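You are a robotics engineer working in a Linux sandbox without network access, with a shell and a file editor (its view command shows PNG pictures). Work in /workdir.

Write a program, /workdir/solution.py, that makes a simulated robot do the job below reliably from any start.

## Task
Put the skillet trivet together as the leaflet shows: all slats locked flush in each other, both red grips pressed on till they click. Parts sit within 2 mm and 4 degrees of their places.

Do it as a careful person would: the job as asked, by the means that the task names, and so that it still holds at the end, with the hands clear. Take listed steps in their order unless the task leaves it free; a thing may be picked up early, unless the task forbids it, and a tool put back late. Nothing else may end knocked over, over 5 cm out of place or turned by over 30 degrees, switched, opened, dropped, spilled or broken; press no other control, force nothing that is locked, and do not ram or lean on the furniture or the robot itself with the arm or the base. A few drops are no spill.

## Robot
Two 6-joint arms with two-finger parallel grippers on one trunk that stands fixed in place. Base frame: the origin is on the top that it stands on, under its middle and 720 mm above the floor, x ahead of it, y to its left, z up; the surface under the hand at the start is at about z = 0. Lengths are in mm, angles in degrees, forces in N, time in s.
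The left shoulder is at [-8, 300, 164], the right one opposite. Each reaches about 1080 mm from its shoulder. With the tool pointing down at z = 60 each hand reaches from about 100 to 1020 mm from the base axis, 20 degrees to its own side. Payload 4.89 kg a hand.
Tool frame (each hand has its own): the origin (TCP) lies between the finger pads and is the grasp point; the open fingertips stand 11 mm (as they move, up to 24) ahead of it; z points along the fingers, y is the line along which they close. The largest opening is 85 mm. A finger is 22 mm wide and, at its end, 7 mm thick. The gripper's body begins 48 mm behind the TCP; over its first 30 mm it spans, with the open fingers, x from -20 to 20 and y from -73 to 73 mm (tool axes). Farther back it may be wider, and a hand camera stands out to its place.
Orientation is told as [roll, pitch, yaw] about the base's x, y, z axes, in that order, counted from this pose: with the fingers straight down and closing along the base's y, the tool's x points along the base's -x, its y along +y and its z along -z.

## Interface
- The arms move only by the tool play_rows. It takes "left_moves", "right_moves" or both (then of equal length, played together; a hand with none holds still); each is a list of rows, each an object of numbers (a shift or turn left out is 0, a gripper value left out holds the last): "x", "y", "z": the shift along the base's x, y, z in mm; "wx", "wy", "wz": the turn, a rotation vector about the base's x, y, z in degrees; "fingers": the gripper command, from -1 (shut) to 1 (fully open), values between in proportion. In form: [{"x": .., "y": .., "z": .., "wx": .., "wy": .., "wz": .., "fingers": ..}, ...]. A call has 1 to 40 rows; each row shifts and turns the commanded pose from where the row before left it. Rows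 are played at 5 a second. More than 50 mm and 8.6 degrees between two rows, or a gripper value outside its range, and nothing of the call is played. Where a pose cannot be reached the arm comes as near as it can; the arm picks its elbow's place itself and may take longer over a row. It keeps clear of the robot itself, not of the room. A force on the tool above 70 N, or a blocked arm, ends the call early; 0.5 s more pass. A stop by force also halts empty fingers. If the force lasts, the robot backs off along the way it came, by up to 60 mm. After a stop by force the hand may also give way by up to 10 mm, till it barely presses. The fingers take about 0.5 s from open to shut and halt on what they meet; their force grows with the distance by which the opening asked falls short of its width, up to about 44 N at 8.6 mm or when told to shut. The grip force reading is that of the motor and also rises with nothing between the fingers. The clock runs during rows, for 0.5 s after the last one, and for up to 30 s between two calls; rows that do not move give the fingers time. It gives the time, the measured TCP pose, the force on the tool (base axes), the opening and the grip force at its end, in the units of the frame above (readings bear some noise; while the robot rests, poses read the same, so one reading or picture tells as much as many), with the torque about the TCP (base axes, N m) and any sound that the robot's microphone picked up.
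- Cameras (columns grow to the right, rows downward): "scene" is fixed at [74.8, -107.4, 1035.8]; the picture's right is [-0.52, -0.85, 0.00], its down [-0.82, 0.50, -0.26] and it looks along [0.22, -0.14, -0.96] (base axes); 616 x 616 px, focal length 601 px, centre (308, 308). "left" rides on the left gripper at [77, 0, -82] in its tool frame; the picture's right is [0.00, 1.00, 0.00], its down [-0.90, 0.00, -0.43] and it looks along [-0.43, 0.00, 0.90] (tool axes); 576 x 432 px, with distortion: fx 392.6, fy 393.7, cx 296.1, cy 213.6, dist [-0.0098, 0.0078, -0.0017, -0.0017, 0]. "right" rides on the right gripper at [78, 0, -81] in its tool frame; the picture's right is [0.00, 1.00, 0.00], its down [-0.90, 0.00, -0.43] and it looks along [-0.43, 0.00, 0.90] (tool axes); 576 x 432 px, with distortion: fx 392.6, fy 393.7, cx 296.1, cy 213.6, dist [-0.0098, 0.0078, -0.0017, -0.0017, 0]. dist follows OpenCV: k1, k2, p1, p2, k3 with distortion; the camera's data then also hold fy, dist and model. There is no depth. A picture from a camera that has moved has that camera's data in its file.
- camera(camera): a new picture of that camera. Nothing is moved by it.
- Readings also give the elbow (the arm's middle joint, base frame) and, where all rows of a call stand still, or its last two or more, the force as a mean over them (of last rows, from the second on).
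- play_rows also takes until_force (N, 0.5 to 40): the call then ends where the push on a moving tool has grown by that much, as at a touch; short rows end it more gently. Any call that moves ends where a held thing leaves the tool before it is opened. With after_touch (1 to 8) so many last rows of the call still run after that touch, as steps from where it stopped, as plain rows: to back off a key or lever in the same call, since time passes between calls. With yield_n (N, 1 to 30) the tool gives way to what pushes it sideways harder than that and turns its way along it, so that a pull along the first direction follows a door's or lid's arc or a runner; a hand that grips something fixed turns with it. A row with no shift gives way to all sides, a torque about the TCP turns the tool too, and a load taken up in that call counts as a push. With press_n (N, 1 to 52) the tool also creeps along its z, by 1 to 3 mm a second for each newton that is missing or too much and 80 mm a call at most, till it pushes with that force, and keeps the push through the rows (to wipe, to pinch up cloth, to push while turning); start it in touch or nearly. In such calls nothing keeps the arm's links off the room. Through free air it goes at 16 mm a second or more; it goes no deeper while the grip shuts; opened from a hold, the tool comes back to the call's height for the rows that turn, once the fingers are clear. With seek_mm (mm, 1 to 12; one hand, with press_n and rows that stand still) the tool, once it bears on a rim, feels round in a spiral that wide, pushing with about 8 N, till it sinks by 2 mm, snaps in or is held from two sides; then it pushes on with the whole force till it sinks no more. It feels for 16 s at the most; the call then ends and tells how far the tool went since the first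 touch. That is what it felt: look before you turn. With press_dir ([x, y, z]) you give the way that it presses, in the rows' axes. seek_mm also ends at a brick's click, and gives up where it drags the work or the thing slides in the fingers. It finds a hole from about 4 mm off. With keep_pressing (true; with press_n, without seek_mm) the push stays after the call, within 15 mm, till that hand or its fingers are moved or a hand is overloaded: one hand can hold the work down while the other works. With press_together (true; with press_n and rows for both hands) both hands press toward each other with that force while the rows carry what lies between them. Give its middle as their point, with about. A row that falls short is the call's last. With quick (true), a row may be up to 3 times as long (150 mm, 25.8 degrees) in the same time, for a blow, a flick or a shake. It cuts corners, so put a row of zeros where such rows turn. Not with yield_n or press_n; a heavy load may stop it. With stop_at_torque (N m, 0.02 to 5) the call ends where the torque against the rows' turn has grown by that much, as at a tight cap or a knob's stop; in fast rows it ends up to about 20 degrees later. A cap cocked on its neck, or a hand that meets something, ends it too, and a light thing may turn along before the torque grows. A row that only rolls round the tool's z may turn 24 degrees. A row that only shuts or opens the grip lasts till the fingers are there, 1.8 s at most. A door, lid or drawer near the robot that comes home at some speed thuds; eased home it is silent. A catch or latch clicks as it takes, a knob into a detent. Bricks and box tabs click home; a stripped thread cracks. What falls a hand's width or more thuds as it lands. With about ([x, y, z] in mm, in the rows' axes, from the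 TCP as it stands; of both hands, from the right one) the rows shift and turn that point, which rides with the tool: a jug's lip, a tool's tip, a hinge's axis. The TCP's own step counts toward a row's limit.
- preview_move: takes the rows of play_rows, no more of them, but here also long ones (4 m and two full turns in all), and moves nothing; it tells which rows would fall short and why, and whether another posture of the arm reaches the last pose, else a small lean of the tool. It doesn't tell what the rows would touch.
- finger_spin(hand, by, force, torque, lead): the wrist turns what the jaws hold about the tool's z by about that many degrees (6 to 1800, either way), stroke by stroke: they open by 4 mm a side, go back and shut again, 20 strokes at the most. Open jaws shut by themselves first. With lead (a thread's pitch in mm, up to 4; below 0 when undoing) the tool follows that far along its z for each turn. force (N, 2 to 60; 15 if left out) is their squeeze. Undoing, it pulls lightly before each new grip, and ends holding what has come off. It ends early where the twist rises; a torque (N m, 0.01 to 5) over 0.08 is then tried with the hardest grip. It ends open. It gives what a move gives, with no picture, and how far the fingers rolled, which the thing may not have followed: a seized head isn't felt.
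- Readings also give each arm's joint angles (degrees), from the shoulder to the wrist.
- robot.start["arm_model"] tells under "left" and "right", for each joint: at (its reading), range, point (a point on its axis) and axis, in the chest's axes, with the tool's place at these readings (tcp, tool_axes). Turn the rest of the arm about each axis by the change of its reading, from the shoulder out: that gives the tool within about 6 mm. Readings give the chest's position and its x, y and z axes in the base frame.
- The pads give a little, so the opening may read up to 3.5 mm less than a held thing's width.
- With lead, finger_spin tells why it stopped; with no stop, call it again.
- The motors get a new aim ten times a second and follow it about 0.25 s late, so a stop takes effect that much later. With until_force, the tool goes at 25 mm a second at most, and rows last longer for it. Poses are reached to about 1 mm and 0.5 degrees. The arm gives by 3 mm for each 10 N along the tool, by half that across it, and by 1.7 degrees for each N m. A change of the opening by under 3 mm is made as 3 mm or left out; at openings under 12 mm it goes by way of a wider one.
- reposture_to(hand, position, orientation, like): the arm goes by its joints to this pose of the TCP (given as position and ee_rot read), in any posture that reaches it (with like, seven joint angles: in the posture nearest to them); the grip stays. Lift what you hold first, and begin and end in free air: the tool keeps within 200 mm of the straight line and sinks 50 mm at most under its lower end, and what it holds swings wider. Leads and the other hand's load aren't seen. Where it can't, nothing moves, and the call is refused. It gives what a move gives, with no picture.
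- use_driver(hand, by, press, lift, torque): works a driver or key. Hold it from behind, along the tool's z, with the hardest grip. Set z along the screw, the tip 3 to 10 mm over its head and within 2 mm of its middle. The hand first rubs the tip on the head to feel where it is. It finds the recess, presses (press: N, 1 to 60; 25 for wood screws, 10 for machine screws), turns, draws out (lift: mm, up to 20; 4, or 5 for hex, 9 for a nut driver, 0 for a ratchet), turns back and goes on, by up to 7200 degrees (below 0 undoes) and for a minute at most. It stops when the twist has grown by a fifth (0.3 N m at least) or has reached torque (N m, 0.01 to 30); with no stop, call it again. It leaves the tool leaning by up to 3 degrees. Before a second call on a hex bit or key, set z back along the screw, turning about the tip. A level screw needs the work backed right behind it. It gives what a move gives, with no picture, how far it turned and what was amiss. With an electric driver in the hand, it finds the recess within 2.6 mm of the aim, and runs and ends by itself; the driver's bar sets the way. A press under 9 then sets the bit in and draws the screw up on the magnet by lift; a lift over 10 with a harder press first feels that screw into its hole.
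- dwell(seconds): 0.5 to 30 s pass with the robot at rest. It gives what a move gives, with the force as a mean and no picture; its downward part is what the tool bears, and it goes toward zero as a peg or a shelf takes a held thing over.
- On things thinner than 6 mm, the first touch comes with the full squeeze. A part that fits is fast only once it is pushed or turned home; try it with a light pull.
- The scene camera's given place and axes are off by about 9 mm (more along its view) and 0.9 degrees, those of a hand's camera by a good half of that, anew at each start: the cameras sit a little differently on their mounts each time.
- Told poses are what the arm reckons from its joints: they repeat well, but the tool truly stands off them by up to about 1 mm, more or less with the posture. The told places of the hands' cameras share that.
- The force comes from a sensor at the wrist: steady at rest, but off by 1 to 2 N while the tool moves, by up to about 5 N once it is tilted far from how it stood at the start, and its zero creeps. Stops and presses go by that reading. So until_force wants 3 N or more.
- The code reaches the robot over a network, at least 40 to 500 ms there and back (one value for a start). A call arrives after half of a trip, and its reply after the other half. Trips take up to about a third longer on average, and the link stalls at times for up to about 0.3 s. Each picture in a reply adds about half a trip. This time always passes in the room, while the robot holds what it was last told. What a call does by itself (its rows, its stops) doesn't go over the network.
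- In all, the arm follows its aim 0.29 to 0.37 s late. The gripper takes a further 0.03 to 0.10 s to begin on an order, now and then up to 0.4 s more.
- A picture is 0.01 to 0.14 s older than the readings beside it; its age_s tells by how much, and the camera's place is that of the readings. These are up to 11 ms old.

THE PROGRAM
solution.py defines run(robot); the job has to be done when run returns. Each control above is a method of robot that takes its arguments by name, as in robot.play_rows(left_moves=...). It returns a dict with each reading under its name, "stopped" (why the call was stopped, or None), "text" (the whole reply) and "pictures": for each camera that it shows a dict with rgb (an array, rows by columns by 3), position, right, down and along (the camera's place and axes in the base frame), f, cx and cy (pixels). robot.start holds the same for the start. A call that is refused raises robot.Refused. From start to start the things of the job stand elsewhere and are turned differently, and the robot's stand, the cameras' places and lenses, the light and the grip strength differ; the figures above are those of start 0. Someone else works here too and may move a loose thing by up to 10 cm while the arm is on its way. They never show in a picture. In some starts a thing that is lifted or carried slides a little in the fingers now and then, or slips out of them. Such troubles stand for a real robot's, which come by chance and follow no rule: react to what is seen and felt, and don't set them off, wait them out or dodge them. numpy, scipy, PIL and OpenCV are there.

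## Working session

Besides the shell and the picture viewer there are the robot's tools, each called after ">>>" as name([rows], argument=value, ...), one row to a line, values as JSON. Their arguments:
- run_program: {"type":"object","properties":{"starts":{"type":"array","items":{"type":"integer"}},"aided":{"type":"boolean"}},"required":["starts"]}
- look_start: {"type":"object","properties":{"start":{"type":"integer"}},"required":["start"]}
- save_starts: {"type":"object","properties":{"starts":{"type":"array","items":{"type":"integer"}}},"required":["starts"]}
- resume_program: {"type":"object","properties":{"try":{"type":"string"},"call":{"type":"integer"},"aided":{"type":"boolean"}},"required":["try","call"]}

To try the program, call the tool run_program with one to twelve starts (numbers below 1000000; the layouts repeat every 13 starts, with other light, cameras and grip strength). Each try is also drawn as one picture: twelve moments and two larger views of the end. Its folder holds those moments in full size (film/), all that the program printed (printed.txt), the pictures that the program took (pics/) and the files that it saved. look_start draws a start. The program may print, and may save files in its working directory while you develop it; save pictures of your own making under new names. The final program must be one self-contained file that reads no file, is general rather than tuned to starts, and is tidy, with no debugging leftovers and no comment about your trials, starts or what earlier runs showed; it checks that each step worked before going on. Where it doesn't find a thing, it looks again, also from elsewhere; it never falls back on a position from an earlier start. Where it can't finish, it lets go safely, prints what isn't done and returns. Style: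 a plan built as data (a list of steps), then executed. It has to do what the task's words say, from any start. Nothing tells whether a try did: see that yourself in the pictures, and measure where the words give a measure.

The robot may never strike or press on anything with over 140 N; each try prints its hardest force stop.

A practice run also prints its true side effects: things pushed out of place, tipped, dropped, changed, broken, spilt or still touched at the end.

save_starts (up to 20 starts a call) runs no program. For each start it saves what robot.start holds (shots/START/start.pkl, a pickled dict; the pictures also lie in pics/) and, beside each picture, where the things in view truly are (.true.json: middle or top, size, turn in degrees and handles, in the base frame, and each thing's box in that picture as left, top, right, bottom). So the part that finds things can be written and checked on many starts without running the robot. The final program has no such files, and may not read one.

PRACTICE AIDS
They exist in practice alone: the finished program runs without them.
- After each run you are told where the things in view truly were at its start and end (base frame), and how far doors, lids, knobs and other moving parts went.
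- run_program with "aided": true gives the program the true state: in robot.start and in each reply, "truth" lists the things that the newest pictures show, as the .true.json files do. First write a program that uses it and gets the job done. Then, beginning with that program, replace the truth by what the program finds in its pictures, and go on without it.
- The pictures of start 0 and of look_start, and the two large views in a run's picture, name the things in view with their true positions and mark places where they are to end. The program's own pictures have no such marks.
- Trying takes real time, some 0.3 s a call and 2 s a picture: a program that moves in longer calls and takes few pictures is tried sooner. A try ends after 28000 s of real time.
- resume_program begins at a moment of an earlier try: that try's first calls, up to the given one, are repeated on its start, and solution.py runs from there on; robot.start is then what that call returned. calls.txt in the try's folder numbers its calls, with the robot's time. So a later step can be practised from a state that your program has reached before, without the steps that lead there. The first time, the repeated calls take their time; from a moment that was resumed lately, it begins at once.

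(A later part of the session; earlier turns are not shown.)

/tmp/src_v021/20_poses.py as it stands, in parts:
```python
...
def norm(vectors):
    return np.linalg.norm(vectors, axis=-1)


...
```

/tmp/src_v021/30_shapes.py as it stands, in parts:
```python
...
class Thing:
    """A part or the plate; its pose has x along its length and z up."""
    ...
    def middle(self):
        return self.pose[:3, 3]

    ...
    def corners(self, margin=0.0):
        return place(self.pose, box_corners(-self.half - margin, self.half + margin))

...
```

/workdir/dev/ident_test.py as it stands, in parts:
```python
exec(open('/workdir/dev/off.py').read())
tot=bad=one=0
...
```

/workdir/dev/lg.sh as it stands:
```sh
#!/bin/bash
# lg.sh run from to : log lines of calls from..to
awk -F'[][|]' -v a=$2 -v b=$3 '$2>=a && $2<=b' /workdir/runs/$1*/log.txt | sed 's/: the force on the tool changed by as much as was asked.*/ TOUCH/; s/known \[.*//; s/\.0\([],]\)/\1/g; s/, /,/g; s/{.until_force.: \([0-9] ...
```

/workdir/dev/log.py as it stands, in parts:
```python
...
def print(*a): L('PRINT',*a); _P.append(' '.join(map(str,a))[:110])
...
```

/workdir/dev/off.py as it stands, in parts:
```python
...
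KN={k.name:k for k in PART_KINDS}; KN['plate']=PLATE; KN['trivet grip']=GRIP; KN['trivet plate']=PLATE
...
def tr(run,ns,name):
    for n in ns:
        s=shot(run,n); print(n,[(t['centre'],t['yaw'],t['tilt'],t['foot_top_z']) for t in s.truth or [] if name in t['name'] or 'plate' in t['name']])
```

View /tmp/a.png

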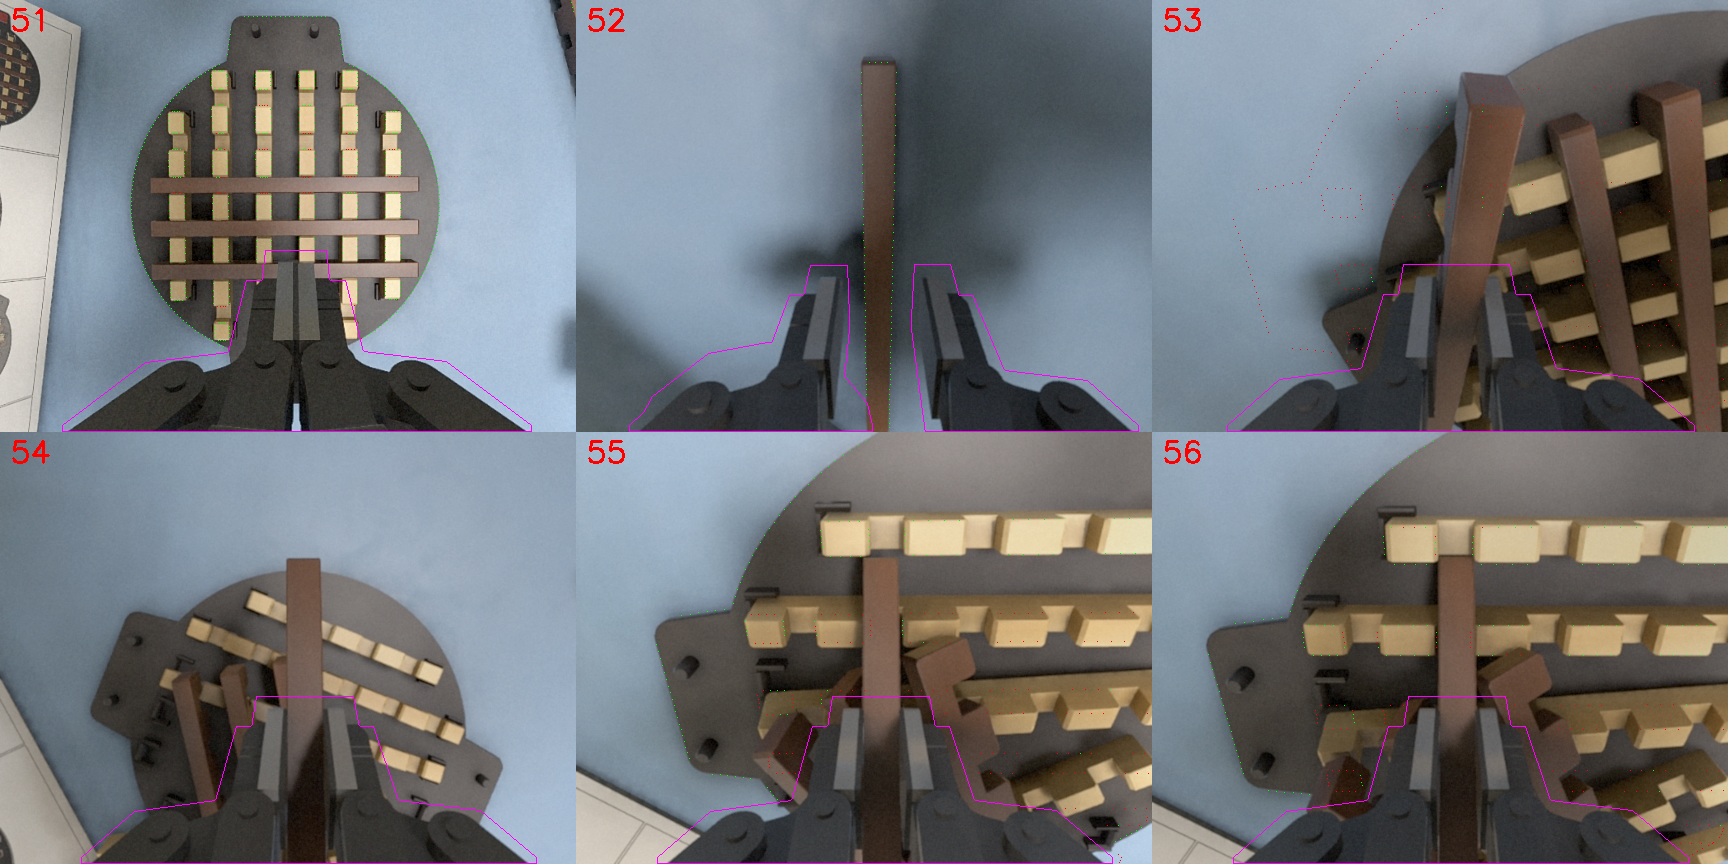

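```bash
cd /workdir && cat > /tmp/t.py <<'E'
exec(open('/workdir/dev/off.py').read())
out=[]
for f in sorted(glob.glob('/workdir/runs/0[12][901]_start*/shot*.pkl')):
    if not any(k in f for k in('019_','020_','021_')): continue
    d=pickle.load(open(f,'rb'))
    if not d['load'] or d['tool'][2,3]>100: continue
    k,p,r=d['load']; part=Thing(KN[k],d['tool']@p,r)
    c=[t for t in d['truth'] or [] if t['name'] in KN and KN[t['name']]==part.kind and norm(np.array(t['centre'])-part.middle)<30]
    if c:
        t=c[0]; out.append((t['foot_top_z'][0]-part.corners()[:,2].min(),t['tilt'],t['centre'][2]-part.middle[2],round(p[0,3]),k,f[14:].replace('.pkl','')))
out.sort(); print(len(out))
for o in out[:24]: print(np.round(o[:3],1),*o[3:])
print(np.percentile([o[0] for o in out],[2,5,10,25,50]))
E
OMP_NUM_THREADS=1 python3 /tmp/t.py
```

```text
627
[-37.5  38.   25.4] -33 long dark slat 021_start38/shot055
[-34.5  36.   25.7] -33 long dark slat 021_start38/shot056
[-30.9  31.   23.1] -33 long dark slat 021_start38/shot057
[-30.3  13.   -8. ] -33 long dark slat 021_start38/shot053
[-16.7   5.  -12.1] -31 long dark slat 021_start38/shot098
[-16.6   6.   -6.2] -34 long dark slat 020_start16/shot047
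[-13.7   5.   -4.8] -31 long dark slat 021_start58/shot046
[-11.4  10.    7.2] -33 long pale slat 019_start16/shot093
[-10.4   4.   -2.7] -30 long pale slat 021_start48/shot028
[-10.    4.   -3.2] -34 long dark slat 021_start38/shot050
[-9.8  4.  -5.3] -62 short dark slat 019_start21/shot067
[-9.8  4.  -2. ] -34 long dark slat 021_start54/shot038
[-9.5  4.  -3.5] -34 long pale slat 019_start20/shot019
[-9.2  7.   3.8] -34 long pale slat 019_start16/shot080
[-8.7  3.  -3.3] -34 long dark slat 020_start14/shot093
[-8.1  7.   3.7] -34 long pale slat 019_start16/shot100
[-7.5  3.  -2.5] -34 long dark slat 019_start18/shot045
[-6.9  2.  -2. ] -48 long pale slat 020_start35/shot084
[-6.8  3.  -1.8] -34 long pale slat 021_start48/shot031
[-6.6 18.  -3.8] 9 red grip 021_start45/shot063
[-6.5  2.  -2.5] -34 long dark slat 021_start58/shot040
[-6.5 90.  -2.5] 71 long pale slat 020_start35/shot070
[-6.3  3.  -1.9] -34 long dark slat 021_start40/shot055
[-6.2  0.  -5.3] 0 short dark slat 019_start15/shot085
[-9.33 -5.08 -1.53 -0.53 -0.11]
```

```bash
cd /workdir && W=170 dev/lg.sh 021_start47 0 9999 | grep "STEP seat\|PRINT\|PLATE_SHIFT\|- p(\|STAGING" | cut -c1-140 | head -40;  W=170 dev/lg.sh 021_start47 0 9999 | grep "   plate [0-9]" | awk '{print $1,$5}' | awk '{k=$2; sub(/.*@/,"",k); k=int(k); if(k!=p) print; p=k}' | head; echo; W=200 dev/lg.sh 021_start32 0 9999 | grep -n -B22 -A6 "didn't drop" | grep -v "parts \|park" | cut -c1-200
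```

```text
[91|173] STEP seat part 1,a long pale slat
[117|215] STEP seat part 2,a long pale slat
[144|255] STEP seat part 3,a long pale slat
[169|292] STEP seat part 4,a long pale slat
[169|292] STAGING lps(532.1,12.1,11.0)@8.3 [('right',28,'lps(287.5,-47.8,11.0)@-103.0'),('right',28,'lps(291.1,-0.6,11.0)@-90.5')] 1.3s
[221|368] STEP seat part 5,a short pale slat
[251|417] STEP seat part 6,a short pale slat
[251|417] STAGING sps(125.8,-587.4,11.0)@-17.5 [('right',31,'sps(253.6,-86.7,11.0)@105.3'),('right',31,'sps(253.6,-86.7,11.0)@105.3')] 1.0s
[301|498] STEP seat part 7,a long dark slat
[336|549] STEP seat part 8,a long dark slat
[369|600] STEP seat part 9,a long dark slat
[401|646] STEP seat part 10,a long dark slat
[435|697] STEP seat part 11,a short dark slat
[469|747] STEP seat part 12,a short dark slat
[469|747] STAGING sds(96.4,51.4,11.0)@-63.9 [('right',25,'sds(259.6,-115.9,11.0)@-152.2'),('right',25,'sds(283.7,-124.2,11.0)@-155.2')] 1.1s
[517|819] STEP seat part 13,a red grip
[517|819] PLATE_SHIFT [ 0. 30.  0.] 0.6s
[537|851] PLATE_SHIFT [10.   17.32  0.  ] 0.5s
[551|871] STAGING rg(445.5,-73.5,10.0)@-83.5 [] 13.1s
[551|871] STAGING rg(551.1,-606.7,10.0)@-6.0 [] 10.9s
[559|906] PLATE_SHIFT [-10.    17.32   0.  ] 0.2s
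[576|933] PLATE_SHIFT [0. 0. 0.] 0.2s
[576|933] STAGING rg(445.5,-73.5,10.0)@-83.5 [] 12.3s
[576|933] STAGING rg(551.1,-606.7,10.0)@-6.0 [] 8.5s
[595|981] PLATE_SHIFT [0. 0. 0.] 0.2s
[595|981] STAGING rg(551.1,-606.7,10.0)@-6.0 [] 6.7s
[595|981] STAGING rg(384.3,-68.2,10.0)@-129.2 [] 9.5s
[605|1012] PLATE_SHIFT [0. 0. 0.] 0.2s
[605|1012] STAGING rg(551,-606.8,10.0)@-6.0 [] 13.4s
[605|1012] STAGING rg(384.3,-68.2,10.0)@-129.2 [] 12.4s
[621|1061] PLATE_SHIFT [0. 0. 0.] 0.2s
[621|1061] STAGING rg(384.3,-68.2,10.0)@-129.2 [] 10.6s
[621|1061] STAGING rg(485.7,-617.5,10.0)@-80.5 [] 9.1s
[627|1087] PLATE_SHIFT [0. 0. 0.] 0.2s
[627|1087] STAGING rg(384,-68.2,10.0)@-129.1 [] 11.5s
[627|1087] STAGING rg(485.7,-617.5,10.0)@-80.5 [] 7.3s
[646|1135] PRINT seat part 13,a red grip: no arm can bring a red grip to its place
[651|1142] PLATE_SHIFT [0. 0. 0.] 0.2s
[651|1142] STAGING rg(485.7,-617.5,10.0)@-80.5 [] 6.5s
[651|1142] STAGING rg(398.9,-5.4,10.0)@-172.0 [] 9.4s
[537|851] p(287,-305,4.0)@8.6
[551|871] p(298.9,-297.1,4.0)@14.5
[576|933] p(290.8,-288.1,4.0)@21.0
[602|1008] p(290.7,-288.4,4.0)@20.9

385-[278|447]   r 7  [567.5,-235.3,379.9] [-0.2,0.2,131.7] F [-0.3,-0.4,0.4] gap 0.0  
387-[280|450]   l 10  [372,18.9,79.4] [0.2,0,-89.4] F [0,-0.8,-0.5] gap 25.9  
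388-[282|450] SHOT 45 left [372,18.9,79.4,0.2,0,-89.4]
389-[282|450]    plate None 
391-[282|450]    - lds(372.9,-15.4,11.0)@90.6 lost 1
392-[283|454]   l 10 uf8 [372.3,18.6,32.8] [0.2,0,-89.4] F [-0.6,-0.4,0] gap 25.9  
393-[284|455]   l 3  [372.1,18.5,33.7] [0.2,0,-89.4] F [-0.6,-0.3,-0.2] gap 11.9  
394-[285|457]   l 3  [372.1,18.4,78.5] [0.2,0,-89.4] F [-0.1,-0.4,-0.8] gap 11.9  
395-[285|457] PICKED left lds(372.9,-15.4,11.0)@90.6 cost 8.4 grasp [34,-0,22.2,0,0,180] open 26
396-[287|460]   l 13  [356.7,-258.7,79.7] [-0.1,0.2,179.9] F [-0.2,0,-0.7] gap 11.9  
397-[289|460] SHOT 46 left [356.7,-258.7,79.7,-0.1,0.2,179.9]
398-[289|460]    plate 0.35 0.94 p(317.2,-309.8,4.0)@-90.1 err[0.2,0.2,-0.1] 
399-[289|460] AIM 6 [356.5,-258.9,41.5,-0,-0.1,179.9] now [356.7,-258.7,79.7,-0.1,0.2,179.9]
400-[290|464]   l 9 uf14 [357.1,-258.9,56] [-0.1,0.2,180] F [-0.1,-0.7,-0.8] gap 11.9  
401-[291|465]   l 3  [357,-258.9,55.9] [-0.1,0.2,180] F [0,-0.3,-0.4] gap 19.2  
402-[292|466]   l 2  [356.9,-258.9,59.2] [-0.1,0.2,180] F [0.2,-0.4,-0.8] gap 19.2  
403-[293|468]   l 3  [356.9,-258.9,59.2] [-0.1,0.3,180] F [0,-0.4,-0.6] gap 11.9  
404-[294|470]   l 7 {'press_n': 6,'press_dir': [0,0,-1]} [351.9,-259.2,58.8] [-0.2,0.3,-180] F [1.6,0,5] gap 11.9  
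405-[295|472]   l 2 uf12 [351.7,-259.2,58.6] [0,0.2,-180] F [-1.1,1.2,15.3] gap 11.9  
406-[296|480]   l 2 {'press_n': 10,'seek_mm': 4,'press_dir': [0,0,-1]} [351,-258.6,56.6] [-0.3,-0.2,180] F [-0.3,-1,-0.1] gap 11.9 stopped in row 2 (left hand): it sank and bears again,or is held from
407:[296|480] PRINT seat part 7,a long dark slat: the long dark slat didn't drop into its slot
408-[297|481]   l 3  [351.1,-258.9,102.8] [-0.6,-0.4,180] F [-0.6,-0.9,-1.4] gap 11.9  
409-[299|485]   l 10  [414.8,-42.4,86.5] [0.2,0.3,-156.4] F [-0.5,-0.7,-0.9] gap 11.9  
410-[301|485] SHOT 47 left [414.8,-42.4,86.5,0.2,0.3,-156.4]
411-[301|485]    plate None 
413-[301|485] LOOKS_FREE True 0.1s
```

```bash
cd /workdir; ls dev dev/src; wc -l dev/src/*.py; ls runs | tail -30
```

```text
dev:
base.py
build.py
carve.sh
carve_test.py
crop.py
e1.py
e2.py
e3.py
e4.py
e5.py
ed.py
geo1.py
hm.py
ident_test.py
inject.py
kin.py
layouts.py
lg.sh
lint.py
log.py
meet_test.py
mock.py
mocks.sh
mont.py
off.py
ortho_scene.py
reach.py
src
stray_test.py
why.py
x.npy
x_survey.py

dev/src:
10_head.py
20_poses.py
30_shapes.py
40_body.py
50_view.py
60_fit.py
65_find.py
70_track.py
72_room.py
74_arm.py
76_planner.py
80_scene.py
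82_survey.py
84_strays.py
85_handling.py
88_handler.py
90_job.py
99_run.py
    64 dev/src/10_head.py
    89 dev/src/20_poses.py
   219 dev/src/30_shapes.py
    98 dev/src/40_body.py
   109 dev/src/50_view.py
   133 dev/src/60_fit.py
   174 dev/src/65_find.py
   100 dev/src/70_track.py
    91 dev/src/72_room.py
   148 dev/src/74_arm.py
   174 dev/src/76_planner.py
   159 dev/src/80_scene.py
   198 dev/src/82_survey.py
    92 dev/src/84_strays.py
   309 dev/src/85_handling.py
   248 dev/src/88_handler.py
   158 dev/src/90_job.py
    43 dev/src/99_run.py
  2606 total
019_start19
019_start20
019_start21
019_start22
019_start23
019_start25
020_start14
020_start16
020_start26
020_start28
020_start30
020_start31
020_start32
020_start33
020_start34
020_start35
020_start36
020_start37
021_start32
021_start38
021_start40
021_start43
021_start45
021_start47
021_start48
021_start49
021_start50
021_start52
021_start54
021_start58
```

```bash
cd /workdir; cat dev/src/10_head.py dev/src/20_poses.py dev/src/30_shapes.py dev/src/40_body.py
```

```text
"""Puts the skillet trivet together with the two arms, guided by the hand cameras.

Lengths are in mm and forces in N; poses are 4 x 4 matrices in the base frame.
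"""
from collections import deque
from dataclasses import dataclass, field, replace
from functools import lru_cache, partial
from itertools import chain, islice, product

import cv2
import numpy as np
from scipy import ndimage
from scipy.sparse.csgraph import dijkstra
from scipy.spatial import ConvexHull
from scipy.spatial.distance import cdist
from scipy.spatial.transform import Rotation

# ---------------------------------------------------------------- the kit and the plan

PITCH = 34.0            # from one notch to the next
NOTCH = 12.4            # width of a notch
CHAMFER = 0.6           # how far under its top a slat's eased cross edges seem to lie
PLATE_RADIUS = 130.0
PLATE_TOP = 8.0
TAB_END = 158.0         # from the plate's middle to the end of a tab
TAB_SIDE = 49.0
PEG_LINE = 143.0        # from the plate's middle to a pair of pegs
PEG_SIDE = 25.0
GRIP_ROUNDING = 4.0


@dataclass(frozen=True)
class Kind:
    name: str
    colour: str
    size: tuple


LONG_PALE = Kind("long pale slat", "pale", (212.0, 12.0, 22.0))
SHORT_PALE = Kind("short pale slat", "pale", (148.0, 12.0, 22.0))
LONG_DARK = Kind("long dark slat", "dark", (212.0, 12.0, 22.0))
SHORT_DARK = Kind("short dark slat", "dark", (148.0, 12.0, 22.0))
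GRIP = Kind("red grip", "red", (80.0, 22.0, 20.0))
PLATE = Kind("plate", "grey", (2 * TAB_END, 2 * PLATE_RADIUS, PLATE_TOP))
SEAT = Kind("seat for the end of a pale slat", "grey", (16.0, 20.0, 10.0))
PEG = Kind("peg", "grey", (7.0, 7.0, 11.0))
PEG_PAIR = Kind("pair of pegs", "grey", (7.0, 2 * PEG_SIDE + 7.0, 11.0))
PART_KINDS = (LONG_PALE, SHORT_PALE, LONG_DARK, SHORT_DARK, GRIP)


@dataclass(frozen=True)
class Slot:
    """A part's place on the plate, whose x runs from tab to tab."""
    kind: Kind
    x: float
    y: float
    yaw: float


INNER = [k * PITCH for k in (-1.5, -0.5, 0.5, 1.5)]
OUTER = [k * PITCH for k in (-2.5, 2.5)]
SLOTS = ([Slot(LONG_PALE, 0, y, 0) for y in INNER] + [Slot(SHORT_PALE, 0, y, 0) for y in OUTER]
         + [Slot(LONG_DARK, x, 0, 90) for x in INNER] + [Slot(SHORT_DARK, x, 0, 90) for x in OUTER]
         + [Slot(GRIP, x, 0, 90) for x in (-PEG_LINE, PEG_LINE)])
# ---------------------------------------------------------------- poses

UP = np.array([0.0, 0.0, 1.0])
FINGERS_DOWN = np.diag([-1.0, 1.0, -1.0, 1.0])


def shift(x=0.0, y=0.0, z=0.0):
    pose = np.eye(4)
    pose[:3, 3] = x, y, z
    return pose


def turn(axes, degrees):
    pose = np.eye(4)
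    pose[:3, :3] = Rotation.from_euler(axes, degrees, degrees=True).as_matrix()
    return pose


def level_pose(x, y, z, yaw):
    return shift(x, y, z) @ turn("z", yaw)


def tool_poses(positions, angles):
    """Tool poses (n, 4, 4) for positions and [roll, pitch, yaw] as the robot tells them."""
    poses = np.tile(np.eye(4), (len(positions), 1, 1))
    poses[:, :3, :3], poses[:, :3, 3] = Rotation.from_euler("xyz", angles, degrees=True).as_matrix(), positions
    return poses @ FINGERS_DOWN


def tool_angles(poses):
    return Rotation.from_matrix((poses @ FINGERS_DOWN)[..., :3, :3]).as_euler("xyz", degrees=True)


def twist_pose(twist):
    """The pose for a shift (mm) and a rotation vector (degrees)."""
    pose = shift(*twist[:3])
    pose[:3, :3] = Rotation.from_rotvec(twist[3:], degrees=True).as_matrix()
    return pose


def pose_twist(pose):
    return np.r_[pose[:3, 3], Rotation.from_matrix(pose[:3, :3]).as_rotvec(degrees=True)]


def inverse(pose):
    return np.linalg.inv(pose)


def place(pose, points):
    return points @ pose[:3, :3].T + pose[:3, 3]


def place_each(poses, points):
    """The points (m, 3) in each of the poses (n, 4, 4)."""
    return points @ poses[:, :3, :3].transpose(0, 2, 1) + poses[:, None, :3, 3]


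def heading(pose):
    return np.degrees(np.arctan2(pose[1, 0], pose[0, 0]))


def wrapped(degrees, period=360.0):
    return (degrees + period / 2) % period - period / 2


def norm(vectors):
    return np.linalg.norm(vectors, axis=-1)


def unit(vectors):
    return vectors / (norm(vectors)[..., None] + 1e-9)


def dot(a, b):
    return (a * b).sum(-1)


def box_corners(low, high):
    return np.array(list(product(*zip(low, high))), float)


def box_distance(beyond):
    """Signed distance from a box, given how far a point lies beyond its faces along each axis."""
    return norm(np.maximum(beyond, 0)) + np.minimum(beyond.max(-1), 0)


def slot_pose(slot):
    """Where a seated part's middle lies, counted from the plate's middle."""
    return level_pose(slot.x, slot.y, (PLATE_TOP + slot.kind.size[2]) / 2, slot.yaw)
# ---------------------------------------------------------------- what the things look like

UPRIGHT, ON_SIDE, UPSIDE_DOWN = 0, 90, 180      # a part's roll about its length
WARM, RIM, RED, TOOTH, CONTRAST = range(5)      # the picture channel that falls at an edge; the last may also rise


def half_size(kind, roll):
    length, width, height = kind.size
    return np.array([length, height, width] if roll == ON_SIDE else kind.size) / 2


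@dataclass
class Edges:
    """Points on a thing's outline, each with its tangent and the way out of the thing."""
    points: np.ndarray
    tangents: np.ndarray
    outward: np.ndarray
    channel: np.ndarray
    weight: np.ndarray      # share of one independent reading
    end: np.ndarray         # -1 or 1 on the thing's two ends, else 0
    slack: np.ndarray       # mm by which shadows may blur the edge

    @staticmethod
    def along(points, outward, channel, readings, end=0, slack=0.0):
        count = len(points)
        outward = np.broadcast_to(np.asarray(outward, float), (count, 3))
        return Edges(points, unit(np.gradient(points, axis=0)), outward, np.full(count, channel),
                     np.full(count, readings / count), np.full(count, end), np.full(count, slack))

    @staticmethod
    def line(start, stop, outward, *rest):
        count = max(4, int(norm(np.subtract(stop, start)) / 3.5))
        return Edges.along(np.linspace(start, stop, count), outward, *rest)

    @staticmethod
    def joined(pieces):
        return Edges(*(np.concatenate(column) for column in zip(*(vars(p).values() for p in pieces))))

    def only(self, keep):
        return Edges(*(column[keep] for column in vars(self).values()))

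    def moved(self, pose):
        axes = pose[:3, :3].T
        return replace(self, points=place(pose, self.points),
                       tangents=self.tangents @ axes, outward=self.outward @ axes)


def teeth(kind):
    """From where to where each tooth of a slat runs."""
    half = kind.size[0] / 2
    notches = [x for x in sorted(INNER + OUTER) if abs(x) < half]
    return list(zip([-half] + [x + NOTCH / 2 for x in notches], [x - NOTCH / 2 for x in notches] + [half]))


def notches_up(kind, roll):
    return (kind.colour, roll) in (("pale", UPRIGHT), ("dark", UPSIDE_DOWN))


@lru_cache(None)
def slat_edges(kind, roll, facing=0):
    """The edges of the faces that a slat turns upward, and the foot of the end (-1 or 1) that faces the camera."""
    half, side, top = half_size(kind, roll)
    lines = []
    if facing:
        x, foot = facing * half, CHAMFER - top
        lines.append(((x, -3, foot), (x, 3, foot), (facing, 0, 0), WARM, 1, facing, 0.5))
    if roll == ON_SIDE:
        comb = -1 if kind.colour == "pale" else 1
        lines.append(((3 - half, -comb * side, top), (half - 3, -comb * side, top), (0, -comb, 0), WARM, 3))
        for a, b in teeth(kind):
            lines.append(((a + 3, comb * side, top), (b - 3, comb * side, top), (0, comb, 0), WARM, 0.5))
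            for x, way in ((a, -1), (b, 1)):
                if abs(x) == half:
                    lines.append(((x, 3 - side, top), (x, side - 3, top), (way, 0, 0), WARM, 1, way))
                else:
                    lines.append(((x, comb * 3, top), (x, comb * 8, top), (way, 0, 0), WARM, 0.2))
            if b < half:
                lines.append(((b + 3, 0, top), (b + NOTCH - 3, 0, top), (0, comb, 0), WARM, 0.2))
    else:
        for a, b in teeth(kind) if notches_up(kind, roll) else [(-half, half)]:
            for way in (-1, 1):
                lines.append(((a + 3, way * side, top), (b - 3, way * side, top), (0, way, 0), WARM,
                              3 * (b - a) / (2 * half)))
            for x, way in ((a, -1), (b, 1)):
                reading = (WARM, 1, way, 0.3) if abs(x) == half else (TOOTH, 0.1)
                lines.append(((x, -3, top - CHAMFER), (x, 3, top - CHAMFER), (way, 0, 0), *reading))
    return Edges.joined([Edges.line(*line) for line in lines])


def grip_edges(roll, eye):
    """The outline of the rounded grip as it is seen from eye, in the grip's own axes."""
    core = half_size(GRIP, roll) - GRIP_ROUNDING
    pieces = []
    for axis, first, second in ((0, 1, 2), (1, 0, 2), (2, 0, 1)):
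        for a, b in product((-1, 1), repeat=2):
            middle = np.zeros(3)
            middle[[first, second]] = a * core[first], b * core[second]
            sight = eye - middle
            if (a * sight[first] > 0) == (b * sight[second] > 0):
                continue
            tangent = np.eye(3)[axis]
            outward = unit(np.cross(tangent, sight))
            outward *= np.sign(outward @ middle)
            middle += GRIP_ROUNDING * outward
            reach = tangent * (core[axis] - 1)
            readings, end = (2.5, 0) if axis == 0 else (1.0 if axis == 1 else 0.2, a)
            slack = (0.6 if axis == 0 else 0.0) if axis != 2 and middle[2] > 0 else 3.0
            pieces.append(Edges.line(middle - reach, middle + reach, outward, RED, readings, end, slack))
    return Edges.joined(pieces)


@lru_cache(None)
def rim_edges():
    """The upper rim of the plate: two arcs and two slightly tapered tabs."""
    top, end = PLATE_TOP / 2 - 0.4, TAB_END - 0.5
    angles = np.radians(np.arange(25, 156, 1.5))
    radial = np.c_[np.cos(angles), np.sin(angles), 0 * angles]
    pieces = []
    for way in (-1, 1):
        pieces.append(Edges.along(way * PLATE_RADIUS * radial + top * UP, way * radial, RIM, 8))
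        pieces.append(Edges.line((way * end, -34, top), (way * end, 34, top), (way, 0, 0), RIM, 2.5, way))
        for side in (-1, 1):
            pieces.append(Edges.line((way * 126, side * 48.2, top), (way * 147, side * 45.2, top),
                                     (way * 0.14, side, 0), RIM, 1, way))
    return Edges.joined(pieces)


def plate_outline(margin=0.0):
    """The plate's disc and its bar of tabs as two convex polygons."""
    angles = np.radians(np.arange(0, 360, 10))
    disc = (PLATE_RADIUS + margin) * np.c_[np.cos(angles), np.sin(angles), 0 * angles]
    bar = np.array([TAB_END + margin, TAB_SIDE + margin, PLATE_TOP / 2])
    return disc, box_corners(-bar, bar)


@dataclass(eq=False)
class Thing:
    """A part or the plate; its pose has x along its length and z up."""
    kind: Kind
    pose: np.ndarray
    roll: int = UPRIGHT
    filled: list = field(default_factory=list)      # the plate's slots that hold a part

    @property
    def half(self):
        return half_size(self.kind, self.roll)

    @property
    def middle(self):
        return self.pose[:3, 3]

    def at(self, pose):
        return Thing(self.kind, pose, self.roll, self.filled)

    def seated(self, slot):
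        return Thing(slot.kind, self.pose @ slot_pose(slot))

    def blocks(self):
        """The boxes that may hide something or be in the way."""
        return [self.seated(slot) for slot in self.filled] if self.kind == PLATE else [self]

    def solids(self):
        """All of the thing that a finger may meet."""
        if self.kind != PLATE:
            return [self]
        studs = [Slot(SEAT, way * (slot.kind.size[0] / 2 - 4), slot.y, 0)
                 for slot in SLOTS if slot.kind.colour == "pale" for way in (-1, 1)]
        studs += [Slot(PEG, x * PEG_LINE, y * PEG_SIDE, 0) for x, y in product((-1, 1), repeat=2)]
        return [self] + [self.seated(slot) for slot in studs + self.filled]

    def corners(self, margin=0.0):
        return place(self.pose, box_corners(-self.half - margin, self.half + margin))

    def top(self):
        """Points spread over the thing's upper face, well inside its outline."""
        if self.kind == PLATE:
            return place(self.pose, np.concatenate([share * plate_outline()[0] for share in (0.55, 0.9)]))
        along = np.linspace(4 - self.half[0], self.half[0] - 4, 21)
        return place(self.pose, np.c_[along, 0 * along, 0 * along + self.half[2]])

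    def rim(self):
        """Points round the plate."""
        return place(self.pose, rim_edges().points[::6])

    def overlaps(self, other):
        return np.mean(self.distance(other.top()) < 3) > 0.25

    def distance(self, points):
        """Signed distance of points from a part's box, or from the plate's disc and tabs."""
        own = np.abs(place(inverse(self.pose), points))
        if self.kind != PLATE:
            return box_distance(own - self.half)
        disc = np.stack([norm(own[..., :2]) - PLATE_RADIUS, own[..., 2] - self.half[2]], -1)
        return np.minimum(box_distance(disc), box_distance(own - (TAB_END, TAB_SIDE, self.half[2])))

    def hides(self, eye, points):
        """Which of the points lie behind the thing's box, seen from eye."""
        into = inverse(self.pose)
        start, ray = place(into, points), place(into, eye) - place(into, points)
        ray = np.where(np.abs(ray) < 1e-6, 1e-6, ray)
        a, b = (-self.half - start) / ray, (self.half - start) / ray
        return np.maximum(np.minimum(a, b).max(-1), 0) < np.minimum(np.maximum(a, b).min(-1), 1)

    def edges(self, eye):
        """The edges that a camera at eye can measure, in the base frame."""
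        own_eye = place(inverse(self.pose), eye)
        if self.kind == GRIP:
            return grip_edges(self.roll, own_eye).moved(self.pose)
        if self.kind != PLATE:
            facing = int(np.sign(own_eye[0])) if abs(own_eye[0]) > self.half[0] + 0.08 * own_eye[2] else 0
            edges = slat_edges(self.kind, self.roll, facing).moved(self.pose)
            among_pale = self.kind.colour == "dark" and self.middle[2] > self.half[2] + PLATE_TOP / 2
            return replace(edges, channel=np.full_like(edges.channel, CONTRAST)) if among_pale else edges
        rim = rim_edges()
        wall_shows = dot(unit(own_eye - rim.points), rim.outward) > 0
        rim = replace(rim, points=rim.points - np.outer(wall_shows, PLATE_TOP * UP), slack=1.5 * wall_shows)
        slats = [slat_edges(slot.kind, UPRIGHT).moved(slot_pose(slot))
                 for slot in self.filled if slot.kind.colour == "pale"]
        return Edges.joined([rim] + slats).moved(self.pose)
# ---------------------------------------------------------------- the robot's own shape

UPPER_ARM, FOREARM, WRIST_OFFSET, WRIST_LINK, TOOL_LENGTH = 425.0, 392.0, 134.0, 100.0, 242.0
JOINT_LOW = np.array([-165.0, -90.0, 14.0, -62.0, 20.0, -170.0])
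JOINT_HIGH = np.array([165.0, 108.0, 158.0, 268.0, 160.0, 170.0])
FULLY_OPEN = 85.0
BASE_LINKS = ("foot", "column")
TRUNK_LINKS = ("column", "shoulder", "upper")
WRIST_LINKS = ("wrist 1", "wrist 2", "wrist 3")
OUTER_LINKS = ("elbow", "forearm") + WRIST_LINKS
MOVING_LINKS = ("shoulder", "upper") + OUTER_LINKS


def finger_reach(gap):
    """How far the fingertips stand ahead of the TCP."""
    return np.sqrt(57.5 ** 2 - (gap / 2 - 5.6) ** 2) - 33.3


def finger_boxes(gap):
    """Corners of the boxes that hold the fingers and their links, in the tool frame."""
    tip, inner = finger_reach(gap), gap / 2
    pad = box_corners((-11, inner, tip - 40), (11, inner + 8, tip))
    joint = box_corners((-10, inner + 2, tip - 56), (10, inner + 14, tip - 42))
    back = np.r_[joint, box_corners((-8, inner + 6, tip - 14), (8, inner + 13, tip - 12))]
    links = np.r_[joint, box_corners((-10, inner + 14, tip - 58), (10, inner + 32, tip - 45)),
                  box_corners((-16, 0, -90), (16, 64, -76))]
    return [box * (1, way, 1) for box in (pad, back, links) for way in (-1, 1)]


@lru_cache(64)
def hand_spheres(gap):
    """Rows of (x, y, z, radius) in the tool frame that fill the fingers, the gripper and its camera."""
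    tip, inner = finger_reach(gap), gap / 2
    finger = [(x, inner + 3.6, tip - z, 3.6) for x in (-7.5, 7.5) for z in (3.6, 14)]
    finger += [(0, inner + 7, tip - 26, 11), (0, inner + 17, tip - 47, 18), (0, 50, -76, 21), (0, 24, -70, 26)]
    body = [(0, 0, -105, 42), (0, 0, -145, 42), (80, 0, -95, 32), (50, 0, -125, 30)]
    return np.array([(x, way * y, z, r) for x, y, z, r in finger for way in (-1, 1)] + body)


def segment_distance(points, start, stop):
    """Distances of points (n, m, 3) from one segment (n, 3) for each n."""
    along = (stop - start)[:, None]
    offset = points - start[:, None]
    return norm(offset - np.clip(dot(offset, along) / dot(along, along), 0, 1)[..., None] * along)


class Linkage:
    """The joint angles and the links of one arm for a batch of tool poses."""

    def __init__(self, shoulder, tools):
        mirror = np.array([1.0, -np.sign(shoulder[1]), 1.0])
        shoulder = shoulder * mirror
        across, ahead = tools[:, :3, 0] * mirror, tools[:, :3, 2] * mirror
        wrist = tools[:, :3, 3] * mirror - TOOL_LENGTH * ahead
        reach = wrist - shoulder
        radius = norm(reach[:, :2])
        swing = np.arctan2(reach[:, 1], reach[:, 0]) - np.arcsin(WRIST_OFFSET / np.maximum(radius, WRIST_OFFSET))
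        out = np.c_[np.cos(swing), np.sin(swing), 0 * swing]
        side = np.cross(UP, out)
        link = unit(np.cross(ahead, side))
        r, z = dot(reach - WRIST_LINK * link, out), (reach - WRIST_LINK * link)[:, 2]
        cosine = np.clip((r * r + z * z - UPPER_ARM ** 2 - FOREARM ** 2) / (2 * UPPER_ARM * FOREARM), -1, 1)
        bend = np.arccos(cosine)
        lean = np.arctan2(r, z) - np.arctan2(FOREARM * np.sin(bend), UPPER_ARM + FOREARM * cosine)
        pitch = np.degrees(lean + bend - np.arctan2(dot(link, out), link[:, 2])) + 90
        spin = np.arctan2(dot(across, np.cross(link, ahead)), -dot(across, link))
        self.angles = np.c_[wrapped(np.degrees(swing)), np.degrees(lean), np.degrees(bend), wrapped(pitch - 103) + 103,
                            np.degrees(np.arccos(np.clip(dot(ahead, side), -1, 1))), np.degrees(spin)]
        self.slack = np.minimum(np.minimum(self.angles - JOINT_LOW, JOINT_HIGH - self.angles).min(1),
                                radius - WRIST_OFFSET - 25)

        axis = np.broadcast_to(shoulder, wrist.shape)
        upper = out * np.sin(lean)[:, None] + UP * np.cos(lean)[:, None]
        root, elbow = axis + 138 * side, axis + 7 * side + UPPER_ARM * upper
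        middle = wrist - WRIST_LINK * link
        first = middle - 127 * side
        capsules = {"foot": (axis - 164 * UP, axis - 120 * UP, 76), "column": (axis - 100 * UP, axis + 20 * UP, 60),
                    "shoulder": (root - 100 * side, root + 20 * side, 60), "upper": (root, root + 400 * upper, 52),
                    "elbow": (elbow - 10 * side, elbow + 140 * side, 60), "forearm": (elbow, first, 42),
                    "wrist 1": (first - 20 * side, first + 120 * side, 42),
                    "wrist 2": (middle - 10 * link, middle + 110 * link, 42),
                    "wrist 3": (wrist - 20 * ahead, wrist + 60 * ahead, 42)}
        self.capsules = {name: (a * mirror, b * mirror, r) for name, (a, b, r) in capsules.items()}

    def spheres(self, names=None):
        """Centres (n, m, 3) and radii (m) that fill the named links."""
        centres, radii = [], []
        for name in names or self.capsules:
            start, stop, radius = self.capsules[name]
            count = 2 + int(norm(stop[0] - start[0]) / 60)
            centres.append(np.linspace(start, stop, count, axis=1))
            radii += [radius] * count
        return np.concatenate(centres, 1), np.array(radii, float)

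    def clearance(self, centres, radii, names=None):
        """The least gap between spheres (n, m, 3) and the named links."""
        return np.min([(segment_distance(centres, start, stop) - radii - radius).min(1)
                       for start, stop, radius in map(self.capsules.get, names or self.capsules)], axis=0)
```

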